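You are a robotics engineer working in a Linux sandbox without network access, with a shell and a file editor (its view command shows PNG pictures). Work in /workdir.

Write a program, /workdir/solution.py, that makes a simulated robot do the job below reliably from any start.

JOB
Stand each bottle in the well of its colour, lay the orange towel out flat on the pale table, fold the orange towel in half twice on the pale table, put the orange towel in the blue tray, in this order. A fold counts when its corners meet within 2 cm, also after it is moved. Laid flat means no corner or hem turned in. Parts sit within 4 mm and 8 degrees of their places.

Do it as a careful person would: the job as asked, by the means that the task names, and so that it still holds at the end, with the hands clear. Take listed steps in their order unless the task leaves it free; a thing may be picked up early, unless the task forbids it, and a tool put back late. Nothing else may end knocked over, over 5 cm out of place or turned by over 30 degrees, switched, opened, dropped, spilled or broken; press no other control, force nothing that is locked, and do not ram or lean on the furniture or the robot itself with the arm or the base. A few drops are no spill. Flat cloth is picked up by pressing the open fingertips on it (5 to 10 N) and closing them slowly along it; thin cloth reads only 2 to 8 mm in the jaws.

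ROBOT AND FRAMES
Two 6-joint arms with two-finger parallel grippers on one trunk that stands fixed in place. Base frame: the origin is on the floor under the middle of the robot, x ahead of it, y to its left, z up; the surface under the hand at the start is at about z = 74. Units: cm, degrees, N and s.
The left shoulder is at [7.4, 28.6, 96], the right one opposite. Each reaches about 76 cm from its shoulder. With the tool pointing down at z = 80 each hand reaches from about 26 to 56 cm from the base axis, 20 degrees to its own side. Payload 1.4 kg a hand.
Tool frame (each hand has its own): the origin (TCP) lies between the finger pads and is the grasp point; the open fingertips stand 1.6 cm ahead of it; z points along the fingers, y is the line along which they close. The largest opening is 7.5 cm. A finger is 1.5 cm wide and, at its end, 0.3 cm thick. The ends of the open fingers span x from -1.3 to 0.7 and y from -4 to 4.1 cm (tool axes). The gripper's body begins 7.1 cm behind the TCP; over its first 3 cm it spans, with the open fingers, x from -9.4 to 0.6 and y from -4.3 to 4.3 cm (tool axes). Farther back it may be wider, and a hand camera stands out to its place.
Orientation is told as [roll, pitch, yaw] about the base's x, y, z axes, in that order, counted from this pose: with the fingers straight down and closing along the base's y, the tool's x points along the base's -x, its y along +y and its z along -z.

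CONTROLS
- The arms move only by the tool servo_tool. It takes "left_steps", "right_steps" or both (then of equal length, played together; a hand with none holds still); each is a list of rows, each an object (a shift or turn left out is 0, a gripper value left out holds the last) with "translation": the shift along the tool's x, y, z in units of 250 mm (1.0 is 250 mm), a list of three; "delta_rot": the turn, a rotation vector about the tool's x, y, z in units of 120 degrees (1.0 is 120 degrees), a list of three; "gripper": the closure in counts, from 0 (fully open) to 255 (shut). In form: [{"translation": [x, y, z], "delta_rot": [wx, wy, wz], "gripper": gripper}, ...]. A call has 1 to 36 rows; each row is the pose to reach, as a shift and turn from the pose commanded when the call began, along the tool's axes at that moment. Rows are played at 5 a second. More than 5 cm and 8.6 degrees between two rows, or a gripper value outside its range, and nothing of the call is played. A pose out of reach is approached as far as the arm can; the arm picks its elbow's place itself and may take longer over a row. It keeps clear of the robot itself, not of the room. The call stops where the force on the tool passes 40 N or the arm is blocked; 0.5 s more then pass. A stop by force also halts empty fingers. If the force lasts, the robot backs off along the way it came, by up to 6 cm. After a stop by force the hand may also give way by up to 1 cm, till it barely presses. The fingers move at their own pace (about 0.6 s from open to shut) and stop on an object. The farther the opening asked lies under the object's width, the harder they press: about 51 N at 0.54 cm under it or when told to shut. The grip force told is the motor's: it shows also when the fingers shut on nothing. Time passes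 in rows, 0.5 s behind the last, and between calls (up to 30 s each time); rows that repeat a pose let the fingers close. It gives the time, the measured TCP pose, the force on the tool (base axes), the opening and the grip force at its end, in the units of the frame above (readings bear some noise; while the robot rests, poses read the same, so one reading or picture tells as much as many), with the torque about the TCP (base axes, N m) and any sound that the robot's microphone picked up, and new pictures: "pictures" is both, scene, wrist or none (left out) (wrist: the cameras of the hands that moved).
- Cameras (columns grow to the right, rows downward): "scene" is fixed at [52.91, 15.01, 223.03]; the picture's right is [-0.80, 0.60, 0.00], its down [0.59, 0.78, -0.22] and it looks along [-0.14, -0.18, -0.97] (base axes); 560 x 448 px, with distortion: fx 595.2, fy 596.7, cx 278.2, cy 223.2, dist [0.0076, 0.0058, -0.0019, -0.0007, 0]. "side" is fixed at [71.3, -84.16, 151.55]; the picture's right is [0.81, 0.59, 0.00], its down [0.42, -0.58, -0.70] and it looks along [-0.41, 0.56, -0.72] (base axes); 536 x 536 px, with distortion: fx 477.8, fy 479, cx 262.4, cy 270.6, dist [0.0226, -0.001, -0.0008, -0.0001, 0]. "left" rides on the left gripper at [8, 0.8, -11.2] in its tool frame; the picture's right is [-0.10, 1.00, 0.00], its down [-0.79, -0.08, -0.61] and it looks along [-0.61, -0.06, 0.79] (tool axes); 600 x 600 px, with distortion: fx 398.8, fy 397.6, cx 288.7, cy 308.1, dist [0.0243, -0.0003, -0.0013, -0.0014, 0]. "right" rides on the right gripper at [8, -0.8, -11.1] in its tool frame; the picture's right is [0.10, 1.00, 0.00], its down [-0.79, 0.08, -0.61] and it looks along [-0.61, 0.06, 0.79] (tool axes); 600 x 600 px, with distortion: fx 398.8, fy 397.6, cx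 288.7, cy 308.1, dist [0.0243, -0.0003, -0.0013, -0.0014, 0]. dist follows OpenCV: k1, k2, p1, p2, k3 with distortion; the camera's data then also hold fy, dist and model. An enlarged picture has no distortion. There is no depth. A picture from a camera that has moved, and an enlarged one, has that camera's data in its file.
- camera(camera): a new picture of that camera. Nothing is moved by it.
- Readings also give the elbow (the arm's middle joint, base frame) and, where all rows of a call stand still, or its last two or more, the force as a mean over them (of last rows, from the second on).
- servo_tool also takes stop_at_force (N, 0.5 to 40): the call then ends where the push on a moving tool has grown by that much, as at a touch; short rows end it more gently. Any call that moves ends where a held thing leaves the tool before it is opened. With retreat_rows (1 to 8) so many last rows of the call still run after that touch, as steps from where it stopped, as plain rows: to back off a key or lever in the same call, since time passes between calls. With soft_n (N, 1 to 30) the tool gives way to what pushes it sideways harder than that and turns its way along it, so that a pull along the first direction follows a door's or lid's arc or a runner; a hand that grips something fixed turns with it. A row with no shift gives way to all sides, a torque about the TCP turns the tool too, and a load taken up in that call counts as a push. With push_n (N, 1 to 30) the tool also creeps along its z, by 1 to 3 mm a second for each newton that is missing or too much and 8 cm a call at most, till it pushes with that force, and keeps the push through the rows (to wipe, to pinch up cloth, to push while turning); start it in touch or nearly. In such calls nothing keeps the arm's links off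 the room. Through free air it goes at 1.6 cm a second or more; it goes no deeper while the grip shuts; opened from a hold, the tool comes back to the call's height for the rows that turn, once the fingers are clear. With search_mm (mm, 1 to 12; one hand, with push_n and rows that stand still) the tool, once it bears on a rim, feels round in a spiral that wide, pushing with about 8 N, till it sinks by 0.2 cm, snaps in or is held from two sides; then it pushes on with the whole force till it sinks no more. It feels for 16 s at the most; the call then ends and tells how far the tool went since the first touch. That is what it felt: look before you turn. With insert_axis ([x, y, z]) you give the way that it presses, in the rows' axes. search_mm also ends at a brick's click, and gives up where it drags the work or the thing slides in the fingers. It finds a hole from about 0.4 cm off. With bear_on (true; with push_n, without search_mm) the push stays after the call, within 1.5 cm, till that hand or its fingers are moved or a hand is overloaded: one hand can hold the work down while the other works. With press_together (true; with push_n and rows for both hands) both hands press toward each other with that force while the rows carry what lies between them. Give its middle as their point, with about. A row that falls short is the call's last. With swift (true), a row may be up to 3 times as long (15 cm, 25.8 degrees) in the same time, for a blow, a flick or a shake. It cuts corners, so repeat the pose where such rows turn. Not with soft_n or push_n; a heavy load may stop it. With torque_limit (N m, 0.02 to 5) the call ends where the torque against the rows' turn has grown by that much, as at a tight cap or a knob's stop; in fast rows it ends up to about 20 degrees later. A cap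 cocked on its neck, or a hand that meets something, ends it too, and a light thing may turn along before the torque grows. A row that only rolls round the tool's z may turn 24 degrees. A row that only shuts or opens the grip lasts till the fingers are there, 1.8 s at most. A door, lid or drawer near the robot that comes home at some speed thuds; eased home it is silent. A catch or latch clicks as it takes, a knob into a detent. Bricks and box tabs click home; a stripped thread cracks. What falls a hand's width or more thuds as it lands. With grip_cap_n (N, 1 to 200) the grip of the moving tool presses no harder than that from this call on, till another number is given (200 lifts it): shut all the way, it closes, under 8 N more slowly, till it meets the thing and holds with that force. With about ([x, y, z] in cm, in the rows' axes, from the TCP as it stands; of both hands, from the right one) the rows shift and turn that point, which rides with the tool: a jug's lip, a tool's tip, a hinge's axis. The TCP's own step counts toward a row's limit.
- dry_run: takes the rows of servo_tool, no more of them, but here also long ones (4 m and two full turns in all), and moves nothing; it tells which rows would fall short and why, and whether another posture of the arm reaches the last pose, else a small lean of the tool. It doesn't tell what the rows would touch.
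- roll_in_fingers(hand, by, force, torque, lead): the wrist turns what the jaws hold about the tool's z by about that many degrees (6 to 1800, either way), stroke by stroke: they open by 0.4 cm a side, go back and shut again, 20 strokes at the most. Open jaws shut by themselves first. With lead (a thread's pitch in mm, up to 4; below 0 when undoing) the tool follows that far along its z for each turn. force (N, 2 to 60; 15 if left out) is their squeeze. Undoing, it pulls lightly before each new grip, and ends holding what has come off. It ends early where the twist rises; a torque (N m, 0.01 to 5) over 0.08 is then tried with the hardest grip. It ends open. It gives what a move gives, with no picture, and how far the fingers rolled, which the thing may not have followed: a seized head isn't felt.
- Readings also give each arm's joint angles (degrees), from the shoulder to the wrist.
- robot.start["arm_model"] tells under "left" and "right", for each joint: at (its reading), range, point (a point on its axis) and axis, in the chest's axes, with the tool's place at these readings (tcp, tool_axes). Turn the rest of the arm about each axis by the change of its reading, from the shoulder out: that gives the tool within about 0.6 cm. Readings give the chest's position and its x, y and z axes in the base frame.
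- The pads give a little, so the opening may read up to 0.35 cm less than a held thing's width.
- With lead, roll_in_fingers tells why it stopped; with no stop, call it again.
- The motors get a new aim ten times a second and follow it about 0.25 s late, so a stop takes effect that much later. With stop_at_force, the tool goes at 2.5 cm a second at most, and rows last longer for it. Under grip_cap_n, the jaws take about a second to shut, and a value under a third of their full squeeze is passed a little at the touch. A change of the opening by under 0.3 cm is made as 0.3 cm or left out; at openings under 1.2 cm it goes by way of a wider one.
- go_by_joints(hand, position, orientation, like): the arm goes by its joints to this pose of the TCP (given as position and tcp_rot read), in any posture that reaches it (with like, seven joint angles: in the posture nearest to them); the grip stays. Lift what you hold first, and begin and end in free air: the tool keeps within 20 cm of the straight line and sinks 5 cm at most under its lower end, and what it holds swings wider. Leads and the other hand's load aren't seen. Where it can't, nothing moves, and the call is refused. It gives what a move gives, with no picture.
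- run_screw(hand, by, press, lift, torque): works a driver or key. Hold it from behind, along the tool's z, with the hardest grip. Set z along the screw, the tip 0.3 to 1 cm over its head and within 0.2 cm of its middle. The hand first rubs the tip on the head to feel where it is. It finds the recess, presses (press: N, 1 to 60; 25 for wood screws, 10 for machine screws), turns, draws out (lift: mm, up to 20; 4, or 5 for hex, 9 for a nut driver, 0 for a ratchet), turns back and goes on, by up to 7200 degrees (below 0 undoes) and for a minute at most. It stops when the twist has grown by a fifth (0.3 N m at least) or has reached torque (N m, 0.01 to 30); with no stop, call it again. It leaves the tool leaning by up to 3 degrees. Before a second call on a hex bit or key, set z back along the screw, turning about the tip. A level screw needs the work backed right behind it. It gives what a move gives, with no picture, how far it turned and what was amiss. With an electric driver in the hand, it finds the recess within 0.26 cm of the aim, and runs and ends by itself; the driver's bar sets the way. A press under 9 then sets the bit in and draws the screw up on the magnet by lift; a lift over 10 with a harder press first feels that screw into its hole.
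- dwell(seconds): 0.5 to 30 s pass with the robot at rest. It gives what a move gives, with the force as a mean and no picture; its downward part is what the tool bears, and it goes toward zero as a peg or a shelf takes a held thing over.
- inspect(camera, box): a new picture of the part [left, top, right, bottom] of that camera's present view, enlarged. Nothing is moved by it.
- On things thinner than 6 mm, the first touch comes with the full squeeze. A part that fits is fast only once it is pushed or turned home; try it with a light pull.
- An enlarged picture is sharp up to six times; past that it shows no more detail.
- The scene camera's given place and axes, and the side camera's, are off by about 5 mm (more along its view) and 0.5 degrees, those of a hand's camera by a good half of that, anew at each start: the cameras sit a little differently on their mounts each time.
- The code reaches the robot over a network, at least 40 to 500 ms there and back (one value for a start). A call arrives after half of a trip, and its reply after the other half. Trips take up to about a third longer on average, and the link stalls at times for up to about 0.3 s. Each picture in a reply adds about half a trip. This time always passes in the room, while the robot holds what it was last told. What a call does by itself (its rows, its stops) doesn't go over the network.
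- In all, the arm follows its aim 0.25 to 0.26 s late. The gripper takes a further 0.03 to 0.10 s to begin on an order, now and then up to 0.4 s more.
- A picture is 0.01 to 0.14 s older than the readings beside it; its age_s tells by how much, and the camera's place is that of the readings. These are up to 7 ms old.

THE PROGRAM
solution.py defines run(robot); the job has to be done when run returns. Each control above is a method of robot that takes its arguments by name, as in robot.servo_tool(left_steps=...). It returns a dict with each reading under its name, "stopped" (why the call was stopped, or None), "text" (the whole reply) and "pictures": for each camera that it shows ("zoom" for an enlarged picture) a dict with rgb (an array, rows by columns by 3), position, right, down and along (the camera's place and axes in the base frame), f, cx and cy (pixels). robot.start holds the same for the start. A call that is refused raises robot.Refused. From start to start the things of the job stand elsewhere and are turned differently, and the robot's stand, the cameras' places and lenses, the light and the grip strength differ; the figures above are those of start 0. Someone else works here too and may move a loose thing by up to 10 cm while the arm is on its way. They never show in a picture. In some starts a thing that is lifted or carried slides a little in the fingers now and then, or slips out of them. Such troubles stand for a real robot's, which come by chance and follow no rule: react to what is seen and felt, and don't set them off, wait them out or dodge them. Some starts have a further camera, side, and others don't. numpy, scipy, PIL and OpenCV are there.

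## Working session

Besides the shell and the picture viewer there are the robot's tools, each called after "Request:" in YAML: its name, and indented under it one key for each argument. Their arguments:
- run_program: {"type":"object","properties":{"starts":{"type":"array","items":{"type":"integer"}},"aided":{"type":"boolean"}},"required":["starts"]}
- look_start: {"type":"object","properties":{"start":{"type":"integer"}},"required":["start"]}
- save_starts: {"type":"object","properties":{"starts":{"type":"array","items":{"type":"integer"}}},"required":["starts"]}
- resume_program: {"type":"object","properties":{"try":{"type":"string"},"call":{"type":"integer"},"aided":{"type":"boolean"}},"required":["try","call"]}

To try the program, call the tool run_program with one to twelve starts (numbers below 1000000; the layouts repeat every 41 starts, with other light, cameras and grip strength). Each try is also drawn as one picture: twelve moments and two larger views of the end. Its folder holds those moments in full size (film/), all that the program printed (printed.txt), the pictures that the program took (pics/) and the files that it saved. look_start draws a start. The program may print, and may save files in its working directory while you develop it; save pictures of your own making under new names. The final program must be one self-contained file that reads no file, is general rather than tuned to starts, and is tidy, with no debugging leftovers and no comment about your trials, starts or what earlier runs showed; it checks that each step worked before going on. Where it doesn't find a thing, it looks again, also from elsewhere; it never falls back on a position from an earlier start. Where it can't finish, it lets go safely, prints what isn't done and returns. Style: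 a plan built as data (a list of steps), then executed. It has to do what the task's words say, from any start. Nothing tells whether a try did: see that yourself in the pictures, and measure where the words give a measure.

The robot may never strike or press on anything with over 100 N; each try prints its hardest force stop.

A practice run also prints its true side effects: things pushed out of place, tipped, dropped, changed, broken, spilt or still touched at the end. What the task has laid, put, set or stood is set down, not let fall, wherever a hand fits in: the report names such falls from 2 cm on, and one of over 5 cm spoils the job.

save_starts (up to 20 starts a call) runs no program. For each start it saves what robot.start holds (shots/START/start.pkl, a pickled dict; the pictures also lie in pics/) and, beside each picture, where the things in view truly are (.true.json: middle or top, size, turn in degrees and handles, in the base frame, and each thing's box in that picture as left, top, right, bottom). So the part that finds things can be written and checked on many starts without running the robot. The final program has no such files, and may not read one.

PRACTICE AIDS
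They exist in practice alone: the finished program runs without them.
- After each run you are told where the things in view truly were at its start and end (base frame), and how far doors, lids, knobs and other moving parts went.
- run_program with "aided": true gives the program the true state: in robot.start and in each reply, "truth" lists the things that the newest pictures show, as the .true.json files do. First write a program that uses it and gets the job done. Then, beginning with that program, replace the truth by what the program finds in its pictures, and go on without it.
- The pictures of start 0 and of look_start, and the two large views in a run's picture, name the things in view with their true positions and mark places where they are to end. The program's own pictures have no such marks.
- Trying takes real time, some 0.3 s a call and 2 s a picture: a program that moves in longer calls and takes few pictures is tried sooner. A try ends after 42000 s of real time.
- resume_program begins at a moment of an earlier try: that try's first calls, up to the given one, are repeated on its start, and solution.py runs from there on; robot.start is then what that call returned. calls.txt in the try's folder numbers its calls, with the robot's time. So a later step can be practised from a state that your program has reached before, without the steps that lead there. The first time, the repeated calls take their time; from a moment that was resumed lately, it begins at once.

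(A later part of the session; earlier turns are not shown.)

View /workdir/viz/a.jpg

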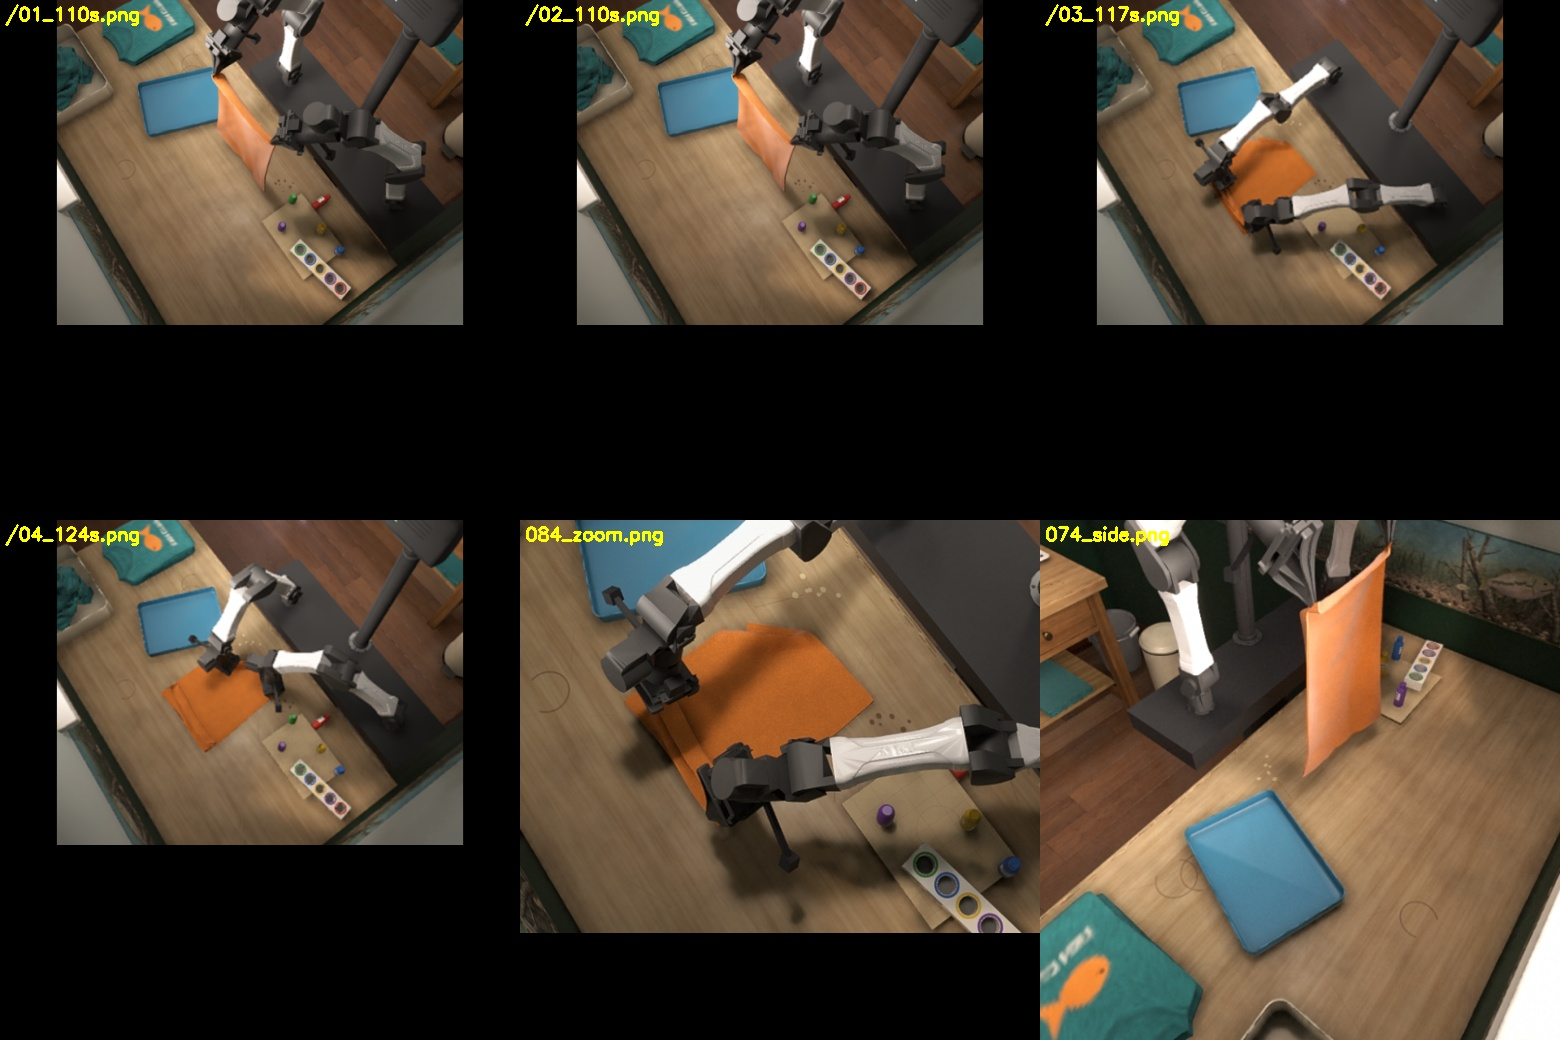

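```bash
cd /workdir
cd dev && cat > dry4.py <<'E'
from dry import *
S=[];Y=[]
for k,w,r,t in D:
    if k!='both': continue
    F=[first(t,h) for h in HANDS]
    if any('body' in f[1] for f in F): continue
    I=[f[0] for f in F if 'other' in f[1]];i=min(I) if I else None
    for j in (range(max(0,i-6),i+1) if i is not None else range(20,36,3)):
        S.append([Pose(w[h][0][j],w[h][1][j]) for h in HANDS]);Y.append(j==i)
Y=np.array(Y);L,R=[stacked(p) for p in zip(*S)]
def B(h,P,x):
    e,end,w,_=skeleton(h,inverse(h,P))
    T=np.array([(x[0],0,x[1]),(x[2],x[9],x[3]),(x[2],-x[9],x[3]),(-4.4,0,-16.6),(8.9,0,-12.3)])
    c=P.p[:,None]+T@P.R.transpose(0,2,1)
    return np.concatenate([c,np.linspace(end,e,6,axis=-2)],1),np.r_[x[4],x[5],x[5],x[6],x[7],[x[8]]*6]
def gap(x,L=L,R=R):
    a,ra=B('left',L,x);b,rb=B('right',R,x)
    return (norm(a[:,:,None]-b[:,None])-ra[:,None]-rb).min((1,2))
x0=np.array([0,-1,-4.4,-8,4,6,3.5,2.3,3.5,1.])
f=lambda x:np.r_[np.logaddexp(0,np.where(Y,1,-1)*gap(x)*1.5)*np.where(Y,2,1),.1*(x-x0)]
x=least_squares(f,x0,loss='soft_l1').x;print(x)
g=gap(x);print('fail',np.percentile(g[Y],[5,50,80,90,95,100]),'ok',np.percentile(g[~Y],[0,1,5,10]))
print(gap(x,stacked([tip_pose([61.3,-1.1,87.8],attitude(-44.3,40))]),stacked([tip_pose([43.57,-5.13,88.65],attitude(86,20))])))
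g0=np.array([(lambda a,b:(norm(a[0][:,None]-b[0])-a[1][:,None]-b[1]).min())(arm_balls('left',l),arm_balls('right',r)) for l,r in S]);print('present model: fail',np.percentile(g0[Y],[5,50,80,90,95,100]))
print([t for k,w,r,t in D if k=='both' and 'short' in t][:2])
E
python3 dry4.py
```

```text
[ -7.84  -6.64 -10.43 -13.32   1.79   1.48   2.48   2.15  -0.99   8.69]
fail [-1.58  0.57  2.03  2.57  3.08  4.32] ok [-3.85 -2.17 -0.91 -0.18]
[2.28]
present model: fail [-2.57  0.22  2.6   4.01  4.64  8.18]
['left hand would fall short: row 23, 24 (row 23: the arm would meet the other arm; short by 1.1 cm and 4.0 degrees; no clear posture reaches the last pose from here; it does with the tool turned by [1.0, -15.0, -2.0] degrees about the base axes)\nright hand would fall short: row 23 (row 23: the arm would meet the other arm; short by 0.6 cm and 2.0 degrees; another posture of the arm reaches the last pose)', "right hand would fall short: row 34, 35, 36 (row 34: the arm would meet the robot's body; short by 0.7 cm and 2.0 degrees; no clear posture reaches the last pose from here; it does with the tool turned by [-6.0, 9.0, -11.0] degrees about the base axes)"]
```

```bash
cd /workdir && python3 - <<'E'
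import cv2,sys,glob
sys.path.insert(0,'dev');from common import *
fs=sorted(glob.glob('runs/005_start5/pics/*zoom.png'))[-3:]
montage([cv2.imread(f)[:,:,::-1] for f in fs],3,'viz/a.jpg',[f[-12:] for f in fs],480)
E
cd dev; cat > dry5.py <<'E'
from dry import *
for k,w,r,t in D:
    if k!='both': continue
    F=[first(t,h) for h in HANDS]
    I=[f[0] for f in F if 'other' in f[1]]
    if not I: continue
    j=min(I);P={h:Pose(w[h][0][j],w[h][1][j]) for h in HANDS}
    a,b=arm_balls('left',P['left'],7.5),arm_balls('right',P['right'],7.5)
    M=norm(a[0][:,None]-b[0])-a[1][:,None]-b[1];u,v=np.unravel_index(M.argmin(),M.shape)
    if M.min()>2.8: print(round(M.min(),1),[f[0] for f in F],'R-ball in L',local(P['left'],b[0][v]).round(0),b[1][v],'L-ball in R',local(P['right'],a[0][u]).round(0),a[1][u])
E
python3 dry5.py
```

```text
4.1 [23, 21] R-ball in L [-13.   0. -14.] 1.5 L-ball in R [-16.   4. -11.] 3.5
4.0 [21, 22] R-ball in L [-14.   0. -11.] 1.5 L-ball in R [-13.  -4.  -3.] 1.5
3.8 [32, None] R-ball in L [ 4. -8. -3.] 0.225 L-ball in R [ 5. -2.  1.] 1.1
6.0 [19, None] R-ball in L [ -6. -15.  -3.] 3.5 L-ball in R [-14.  -4. -15.] 1.1
6.9 [21, 22] R-ball in L [ -7. -14.  -1.] 1.5 L-ball in R [-15.  -5. -13.] 1.1
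3.2 [None, 22] R-ball in L [-13.  -1.  -3.] 1.5 L-ball in R [ -9.   8. -11.] 1.5
5.3 [20, 21] R-ball in L [-16.   1.  -6.] 1.1 L-ball in R [ 3. 11. -7.] 1.5
3.3 [25, 24] R-ball in L [-12.   3.  -3.] 1.1 L-ball in R [-2.  9. -7.] 1.5
4.6 [17, 17] R-ball in L [-14.  -1. -11.] 1.5 L-ball in R [-15.   2.  -4.] 1.5
4.6 [17, 17] R-ball in L [-12.  -2. -25.] 3.5 L-ball in R [-15.   4. -15.] 3.5
5.1 [21, None] R-ball in L [-12.   6. -13.] 1.1 L-ball in R [ 1. 11.  0.] 1.5
3.4 [16, 17] R-ball in L [-13.  -9.  -6.] 3.3 L-ball in R [-12.  -2. -13.] 1.5
5.8 [17, 16] R-ball in L [-16.  -2.  -5.] 1.5 L-ball in R [ -7.  11. -12.] 1.5
3.8 [22, None] R-ball in L [-12.  -7.  -4.] 1.5 L-ball in R [ -0.   8. -12.] 1.5
4.5 [18, 19] R-ball in L [-11. -10.  -9.] 1.5 L-ball in R [-15.   0.  -8.] 1.5
3.5 [23, 23] R-ball in L [-5. -9. -9.] 1.5 L-ball in R [-14.  -3.  -6.] 1.5
```

View /workdir/viz/a.jpg

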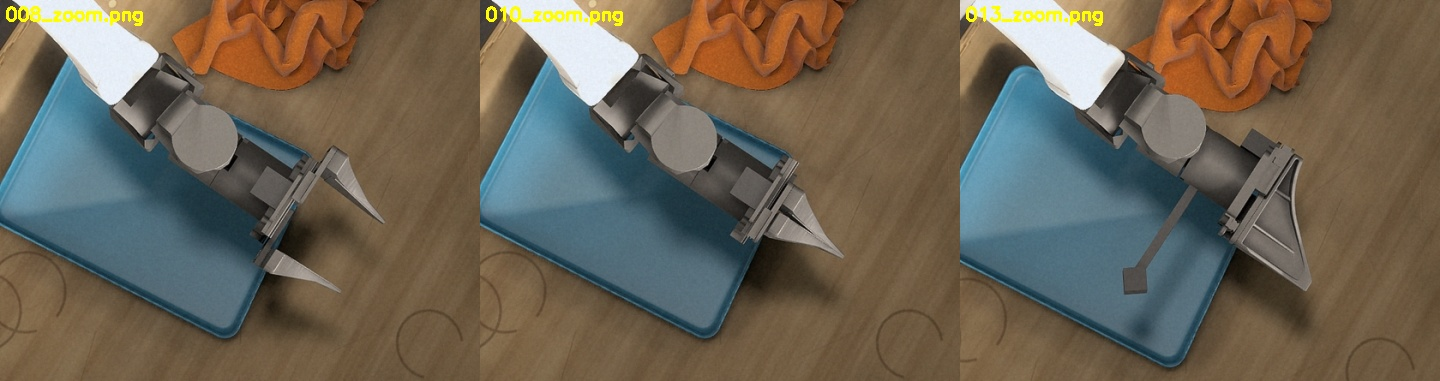

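```bash
cd /workdir && python3 - <<'E'
s=open('src/p2_reach.py').read()
a=s.index("def arm_balls(");b=s.index("def opposite(")
s=s[:a].rstrip()+'''
# A few large balls for the room that the hands leave each other.
HAND_ROOM = [(0, 0, -1, 3.5), (-4.8, 0, -7.5, 8.6), (*WRIST, 4), (8.9, 0, -12.3, 2.8)]


def hand_balls(opening=None):
    """Balls that stand for a hand; without an opening, for shut fingers and only coarsely."""
    if opening is None:
        return [(0, 0, 0.6, 1), (-1, 0, -3, 2.2)] + HAND_BULK
    return [(0.7 - thick / 2 - share * (broad - thick), side * (opening + thick) / 2,
             FINGERTIP[2] - back, thick / 2) for back, broad, thick in FINGER_SHAPE
            for share in (0, 0.5, 1) for side in (-1, 1)] + HAND_BULK


def arm_balls(hand, poses, balls):
    """Centres and radii of a hand's balls in these poses, and of six more for the forearm."""
    balls = np.array(balls, float)
    elbow, end, _, _ = skeleton(hand, inverse(hand, poses))
    centres = poses.p[..., None, :] + balls[:, :3] @ np.swapaxes(poses.R, -1, -2)
    return (np.concatenate([centres, np.linspace(end, elbow, 6, axis=-2)], -2),
            np.r_[balls[:, 3], [3.8] * 6])


def clearance(hand, poses, obstacles, opening=None, other=None):
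    """For each pose, the least gap to the table, the obstacles, the robot and the other hand."""
    centres, radii = arm_balls(hand, poses, hand_balls(opening))
    gaps = [box_distance(box, centres) - radii for box in OWN_BODY + obstacles]
    gaps.append((centres[..., 2] - TABLE_Z - radii)[..., -6 - len(HAND_BULK):])
    near = centres[..., :-6, :] - shoulder(hand)
    for link in (centres[..., -1:, :] - shoulder(hand), -10 * UP):
        share = np.clip((near * link).sum(-1) / (link * link).sum(-1), 0, 1)
        gaps.append(norm(near - share[..., None] * link) - ARM_RADIUS - radii[:-6])
    if other is not None:
        centres, radii = arm_balls(hand, poses, HAND_ROOM)
        others, sizes = arm_balls(opposite(hand), other, HAND_ROOM)
        gaps.append((norm(centres[..., None, :] - others) - sizes).min(-1) - radii)
    return np.min([gap.min(-1) for gap in gaps], axis=0)


'''+s[b:]
s=s.replace("    centres, radii = arm_balls(hand, pose)\n","    centres, radii = arm_balls(hand, pose, hand_balls())\n")
open('src/p2_reach.py','w').write(s)

s=open('src/p6_cloth.py').read()
a=s.index("    widths = [PINCH_OPENING] * 3");b=s.index("    rig.travel(lifted(poses, 4), speed=8)")
s=s[:a]+'''    widths = [PINCH_OPENING] * 3 + [*np.linspace(PINCH_OPENING, 1.3, 8), 0]
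    rubbing = {hand: [Pose(placed(rig.arms[hand].aim, [0.12 * (k % 2), 0, 0]), pose.R)
                      for k in range(1, len(widths) + 1)] for hand, pose in poses.items()}
    if rig.move(rubbing, opening=widths, push_n=6):
        rig.set_jaws(poses, 0.0, push_n=6)
'''+s[b:]
open('src/p6_cloth.py','w').write(s)
open('src/t5.py','w').write('''
GRID=Grid((20,-35),(52,5),4).points().reshape(-1,3)
def pinch_pair(rig,a,b,toward,O,inset=1.3,kinds=('diag','diag')):
    e=unit(at_height(b-a,0));d=np.cross(UP,e);d*=np.sign(d@toward)
    P=[Pinch(p+inset*unit(d+s*e),bearing(d+s*e)) if k=='diag' else Pinch(p+inset*s*e+1.5*d,bearing(e)) for p,s,k in ((a,1,kinds[0]),(b,-1,kinds[1]))]
    cost,poses=plan_pinches(rig,P,O);dbg('cost',cost,{h:(yaw_of(p.R),p.R[:,2]) for h,p in poses.items()})
    hover(rig,poses,O);pinch_cloth(rig,poses)
    for h in poses: rig.hand_view(h)
    dbg('held',truth('orange towel')['own_corners'])
    return {h:placed(p,FINGERTIP) for h,p in poses.items()},{h:yaw_of(p.R) for h,p in poses.items()},d
def sweep_off(rig,hands,d,O):
    rig.set_jaws(hands,2.0,loaded=True)
    rig.travel({h:[tip_pose(at_height(rig.arms[h].tip+s*d,z),rig.arms[h].aim.R) for s,z in ((2.5,75.6),(4.5,75.))] for h in hands},speed=6)
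    raise_hands(rig,O,hands)
def run(robot):
    rig=resumed_rig(robot);O=true_obstacles();yc=-14
    try:
        def path(*xz): return {h:[np.array([x,yc+13*s,z]) for x,z in xz] for h,s in HANDS.items()}
        yaws={'left':-90,'right':-60}
        carry(rig,path((52,122),(71,120.5)),yaws,O,speed=14,rest=2);corners(rig,False)
        carry(rig,path((70,117),(60,107),(48,96),(36,84.5),(26,77)),yaws,O,speed=14);corners(rig)
        sweep_off(rig,HANDS,-heading(0),O);clear_view(rig,GRID);c=corners(rig)
        base,yaws,d=pinch_pair(rig,c[1],c[0],heading(0),O)
        def path(*sh): return {h:[base[h]+s*d+z*UP for s,z in sh] for h in base}
        carry(rig,path((0,14),(0,26),(0,35)),yaws,O,speed=14);corners(rig)
        carry(rig,path((-2,28),(-1,23)),yaws,O,speed=14);c=corners(rig)
        e=unit(at_height(c[3]-c[2],0));d=np.cross(UP,e)
        base={'left':at_height(c[2]+.9*(e-d),74),'right':at_height(c[3]-.9*(e+d),74)}
        carry(rig,path((-14,16),(-6,9),(-1,4),(0,2)),yaws,O,speed=10);corners(rig)
        let_go(rig,HANDS,O);clear_view(rig,GRID);c=corners(rig)
        a=(c[1]+c[2])/2
        base,yaws,d2=pinch_pair(rig,a,a-21.8*d,e,O,kinds=('diag','crease'))
        d=d2
        carry(rig,path((2,9),(8,14)),yaws,O,speed=10);c=corners(rig)
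        far=(at_height((c[0]+c[3])/2,74)-list(base.values())[0])@d-0.9
        carry(rig,path((far-10,12),(far-4,7),(far,3)),yaws,O,speed=10);corners(rig)
        let_go(rig,HANDS,O);clear_view(rig,GRID);c=corners(rig)
    except Trouble as e: print('trouble',e);corners(rig)
''')
E
python3 dev/build.py res tcommon t5; cd dev; python3 - <<'E'
exec(open('dry4.py').read().split('def B(')[0])
a,ra=arm_balls('left',L,HAND_ROOM);b,rb=arm_balls('right',R,HAND_ROOM);g=(norm(a[:,:,None]-b[:,None])-ra[:,None]-rb).min((1,2))
print('fail',np.percentile(g[Y],[5,50,80,90,95,100]))
print(clearance('left',stacked([tip_pose([61.3,-1.1,87.8],attitude(-44.3,40))]),[],4.5,tip_pose([43.57,-5.13,88.65],attitude(86,20))))
from fake import *
rig=Rig(Fake(22))
for y in (8,1,-6,-13):
  for x in (24,27):
    c,p=plan_pinches(rig,[Pinch(np.array([x+21,y-1,74]),45),Pinch(np.array([x+1.3,y-1.5,74]),0)],[]);print(x,y,round(c,1),{h:(round(float(yaw_of(q.R))),q.R[:2,2]) for h,q in p.items()})
E
```

```text
974 lines
fail [-10.57  -5.75  -3.57  -2.61  -0.86   1.16]
[-0.57]
24 8 0.8 {'left': (-45, array([ 0.12, -0.12])), 'right': (90, array([0.  , 0.34]))}
27 8 0.8 {'left': (-45, array([ 0.12, -0.12])), 'right': (90, array([0.  , 0.34]))}
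24 1 0.8 {'left': (-45, array([ 0.12, -0.12])), 'right': (90, array([0.  , 0.34]))}
27 1 1.7 {'left': (-45, array([ 0.24, -0.24])), 'right': (90, array([0.  , 0.34]))}
24 -6 0.2 {'right': (-45, array([0., 0.])), 'left': (-90, array([ 0.  , -0.17]))}
27 -6 0.4 {'right': (-45, array([ 0.12, -0.12])), 'left': (-90, array([ 0.  , -0.17]))}
24 -13 0.3 {'right': (-45, array([0., 0.])), 'left': (-90, array([ 0.  , -0.17]))}
27 -13 0.7 {'right': (-45, array([0., 0.])), 'left': (-90, array([ 0.  , -0.34]))}
```

Request:
resume_program:
  try: "006_start22"
  call: 59
  aided: true

```text
start 22: the program ran to its end; ended at 124 s after 13 calls; force stops 0; side effects: drip towel is still touched; picture: runs/012_start22/film.png
truly, at the start (base frame, cm): white bottle holder middle [39.7, 33.8, 76.3], turned 101.0 degrees; green treatment bottle middle [32.6, 8.0, 78.9], turned -40.0 degrees; blue treatment bottle middle [30.3, 32.9, 78.9], turned 127.0 degrees; yellow treatment bottle middle [30.7, 22.9, 78.9], turned 11.0 degrees; purple treatment bottle middle [42.0, 14.0, 78.9], turned -60.0 degrees; red treatment bottle middle [23.6, 14.7, 75.4], turned 90.0 degrees; orange towel middle [42.7, -13.0, 76.3], its own corners [[52.0, -13.4, 74.3], [46.7, -2.8, 74.3], [36.7, -0.6, 77.9], [33.2, -24.0, 74.3]], 27% lying open; pale table top [55.0, -29.2, 74.0], turned 90.0 degrees; towel tray top [44.6, -51.5, 74.4], turned -110.0 degrees; small project board middle [37.1, 20.6, 74.4], turned -90.0 degrees; blue tray middle [44.6, -51.5, 75.7], turned -110.0 degrees
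truly, at the end (base frame, cm): white bottle holder middle [39.7, 33.8, 76.3], turned 101.0 degrees; green treatment bottle middle [32.6, 8.0, 78.9], turned -40.0 degrees; blue treatment bottle middle [30.3, 32.9, 78.9], turned 127.0 degrees; yellow treatment bottle middle [30.7, 22.9, 78.9], turned 11.0 degrees; purple treatment bottle middle [42.0, 14.0, 78.9], turned -60.0 degrees; red treatment bottle middle [23.6, 14.7, 75.4], turned 90.0 degrees; orange towel middle [44.7, -12.3, 74.4], its own corners [[27.5, -26.8, 74.5], [25.6, 1.5, 75.9], [67.6, 1.9, 74.3], [66.1, -27.9, 74.3]], 92% lying open; pale table top [55.0, -29.2, 74.0], turned 90.0 degrees; towel tray top [44.6, -51.5, 74.4], turned -110.0 degrees; small project board middle [37.1, 20.6, 74.4], turned -90.0 degrees; blue tray middle [44.6, -51.5, 75.7], turned -110.0 degrees
trouble out of reach
```

```bash
cd /workdir && cat > dev/last.sh <<'E'
#!/bin/bash
# last.sh cols size: log digest and pictures of the newest resumed run
d=$(ls -d /workdir/runs/* | tail -1); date; echo $d
grep -vE "^\[[0-9]+ [0-9]+s\]    mv .* w [0-9.]+ +$" $d/log.txt | sed "s/np.float64//g; s/array//g; s/'centre.*'own_corners'://; s/err \[[^]]*\]//" | sed -E 's/([0-9]\.[0-9]{2})[0-9]+/\1/g' | cut -c1-190
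rm -f $d/pics/07[0-8]*; python3 /workdir/dev/m.py $(basename $d) ${1:-5} ${2:-340} '[0-9]*'
E
chmod +x dev/last.sh; dev/last.sh
```

```text
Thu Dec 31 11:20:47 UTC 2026
/workdir/runs/012_start22
[6 114s] towel { [[72.8, -26.9, 121.1], [71.8, -1.5, 121.3], [76.6, 1.0, 77.4], [68.7, -27.2, 78.0]], 'lies_open': 0.14}
[9 120s] towel { [[28.8, -27.4, 76.0], [27.6, -1.8, 76.2], [67.6, 1.9, 74.3], [66.1, -27.9, 74.3]], 'lies_open': 0.88}
[11 123s]    mv l tip [23.64 -0.74 75.58]  0.66 F [ 0.4 -1.4  0.8] w 2.06   ['left hand out of reach, approached as far as the arm can: row 4 (row 4: the arm would meet the other arm; short 
[11 123s]    mv r tip [ 23.7  -27.68  75.25]  0.63 F [ 0.8  1.  -1.6] w 2.06   ['left hand out of reach, approached as far as the arm can: row 4 (row 4: the arm would meet the other arm; sho
[13 123s] towel { [[27.5, -26.8, 74.5], [25.6, 1.5, 75.9], [67.6, 1.9, 74.3], [66.1, -27.9, 74.3]], 'lies_open': 0.92}
5 pictures
```

View /workdir/viz/a.jpg

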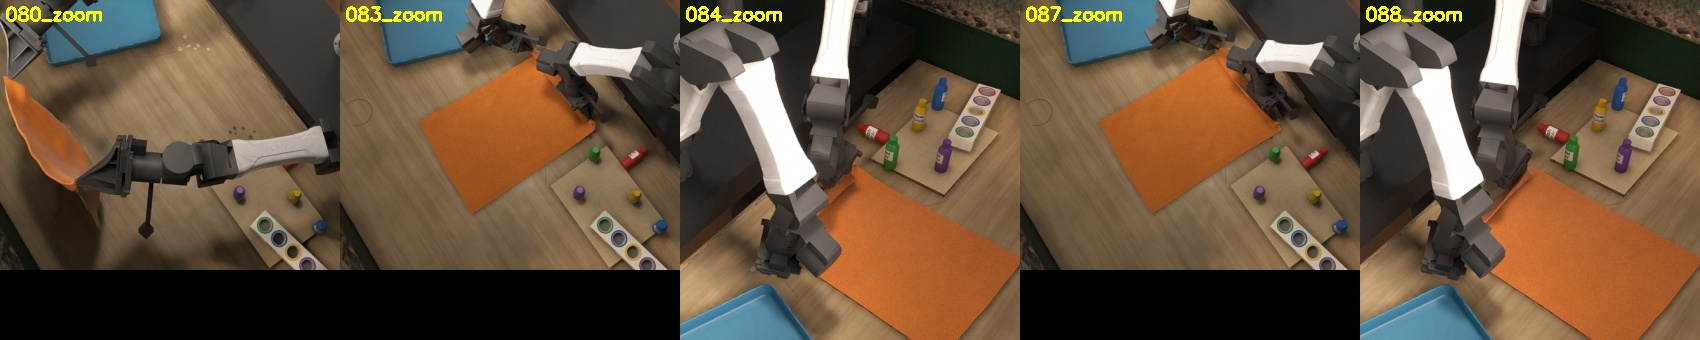

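```bash
cd /workdir && sed -i 's/(8.9, 0, -12.3, 2.8)\]/(8.9, 0, -12.3, 4.2)]/; s/(-4.8, 0, -7.5, 8.6)/(-4.8, 0, -7.5, 8.3)/' src/p2_reach.py && python3 - <<'E'
s=open('src/t5.py').read()
a=s.index("        def path(*xz)");b=s.index("        base,yaws,d=pinch_pair(rig,c[1]")
s=s[:a]+'''        rig.move({'right':[shifted(rig.arms['right'].aim,np.array([1,-3,13]))]});raise_hands(rig,O)
        R={'left':attitude(0,-10),'right':attitude(0,-25)}
        P=lambda x,z:{h:tip_pose([x,-13+9.5*s,z],R[h]) for h,s in HANDS.items()}
        approach(rig,P(34,86),O,opening=7.5)
        rig.travel({h:[P(34,77)[h],P(34,75.3)[h]] for h in HANDS},speed=10)
        rig.move({h:[P(31,75.0)[h],P(20.5,75.0)[h]] for h in HANDS},speed=6);corners(rig)
        raise_hands(rig,O);clear_view(rig,GRID);c=corners(rig)
'''+s[b:]
open('src/t5.py','w').write(s)
E
python3 dev/build.py res tcommon t5
```

```text
976 lines
```

Request:
resume_program:
  try: "012_start22"
  call: 11
  aided: true

```text
start 22: the program ran to its end; ended at 17 s after 8 calls; force stops 0; side effects: none; picture: runs/013_start22/film.png
truly, at the start (base frame, cm): white bottle holder middle [39.7, 33.8, 76.3], turned 101.0 degrees; green treatment bottle middle [32.6, 8.0, 78.9], turned -40.0 degrees; blue treatment bottle middle [30.3, 32.9, 78.9], turned 127.0 degrees; yellow treatment bottle middle [30.7, 22.9, 78.9], turned 11.0 degrees; purple treatment bottle middle [42.0, 14.0, 78.9], turned -60.0 degrees; red treatment bottle middle [23.6, 14.7, 75.4], turned 90.0 degrees; orange towel middle [42.7, -13.0, 76.3], its own corners [[52.0, -13.4, 74.3], [46.7, -2.8, 74.3], [36.7, -0.6, 77.9], [33.2, -24.0, 74.3]], 27% lying open; pale table top [55.0, -29.2, 74.0], turned 90.0 degrees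; towel tray top [44.6, -51.5, 74.4], turned -110.0 degrees; small project board middle [37.1, 20.6, 74.4], turned -90.0 degrees; blue tray middle [44.6, -51.5, 75.7], turned -110.0 degrees
truly, at the end (base frame, cm): white bottle holder middle [39.7, 33.8, 76.3], turned 101.0 degrees; green treatment bottle middle [32.6, 8.0, 78.9], turned -40.0 degrees; blue treatment bottle middle [30.3, 32.9, 78.9], turned 127.0 degrees; yellow treatment bottle middle [30.7, 22.9, 78.9], turned 11.0 degrees; purple treatment bottle middle [42.0, 14.0, 78.9], turned -60.0 degrees; red treatment bottle middle [23.6, 14.7, 75.4], turned 90.0 degrees; orange towel middle [42.7, -13.0, 76.3], its own corners [[52.0, -13.4, 74.3], [46.7, -2.8, 74.3], [36.7, -0.6, 77.9], [33.2, -24.0, 74.3]], 27% lying open; pale table top [55.0, -29.2, 74.0], turned 90.0 degrees; towel tray top [44.6, -51.5, 74.4], turned -110.0 degrees; small project board middle [37.1, 20.6, 74.4], turned -90.0 degrees; blue tray middle [44.6, -51.5, 75.7], turned -110.0 degrees
trouble the arms are in each other's way
```

```bash
cd /workdir && ls && wc -l src/*.py dev/*.py && ls runs
```

```text
dev
pics
runs
shots
solution.py
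src
start0
viz
    32 src/dbg.py
    22 src/e1.py
    22 src/e2.py
    26 src/e3.py
    74 src/lib0.py
   474 src/p1_base.py
   159 src/p2_reach.py
   149 src/p3_calibrate.py
    99 src/p6_cloth.py
    13 src/res.py
    57 src/t1.py
    27 src/t2.py
    40 src/t3.py
    42 src/t4.py
    40 src/t5.py
    10 src/tcommon.py
     9 dev/a.py
    10 dev/build.py
    28 dev/c1.py
    79 dev/c2.py
    45 dev/c3.py
    36 dev/col.py
    18 dev/common.py
     9 dev/dry.py
    46 dev/dry2.py
    20 dev/dry3.py
    25 dev/dry4.py
    10 dev/dry5.py
    23 dev/fake.py
    23 dev/g.py
    19 dev/g2.py
    21 dev/kin.py
    11 dev/m.py
    16 dev/mkres.py
   891 dev/sol.py
    17 dev/v.py
  2642 total
003_start0
004_start0
004_start1
004_start18
004_start22
004_start27
004_start4
004_start5
004_start8
005_start5
006_start1
006_start18
006_start22
006_start27
006_start3
006_start7
007_start0
007_start1
007_start22
007_start3
007_start4
007_start5
008_start22
009_start22
010_start22
011_start22
012_start22
013_start22
```

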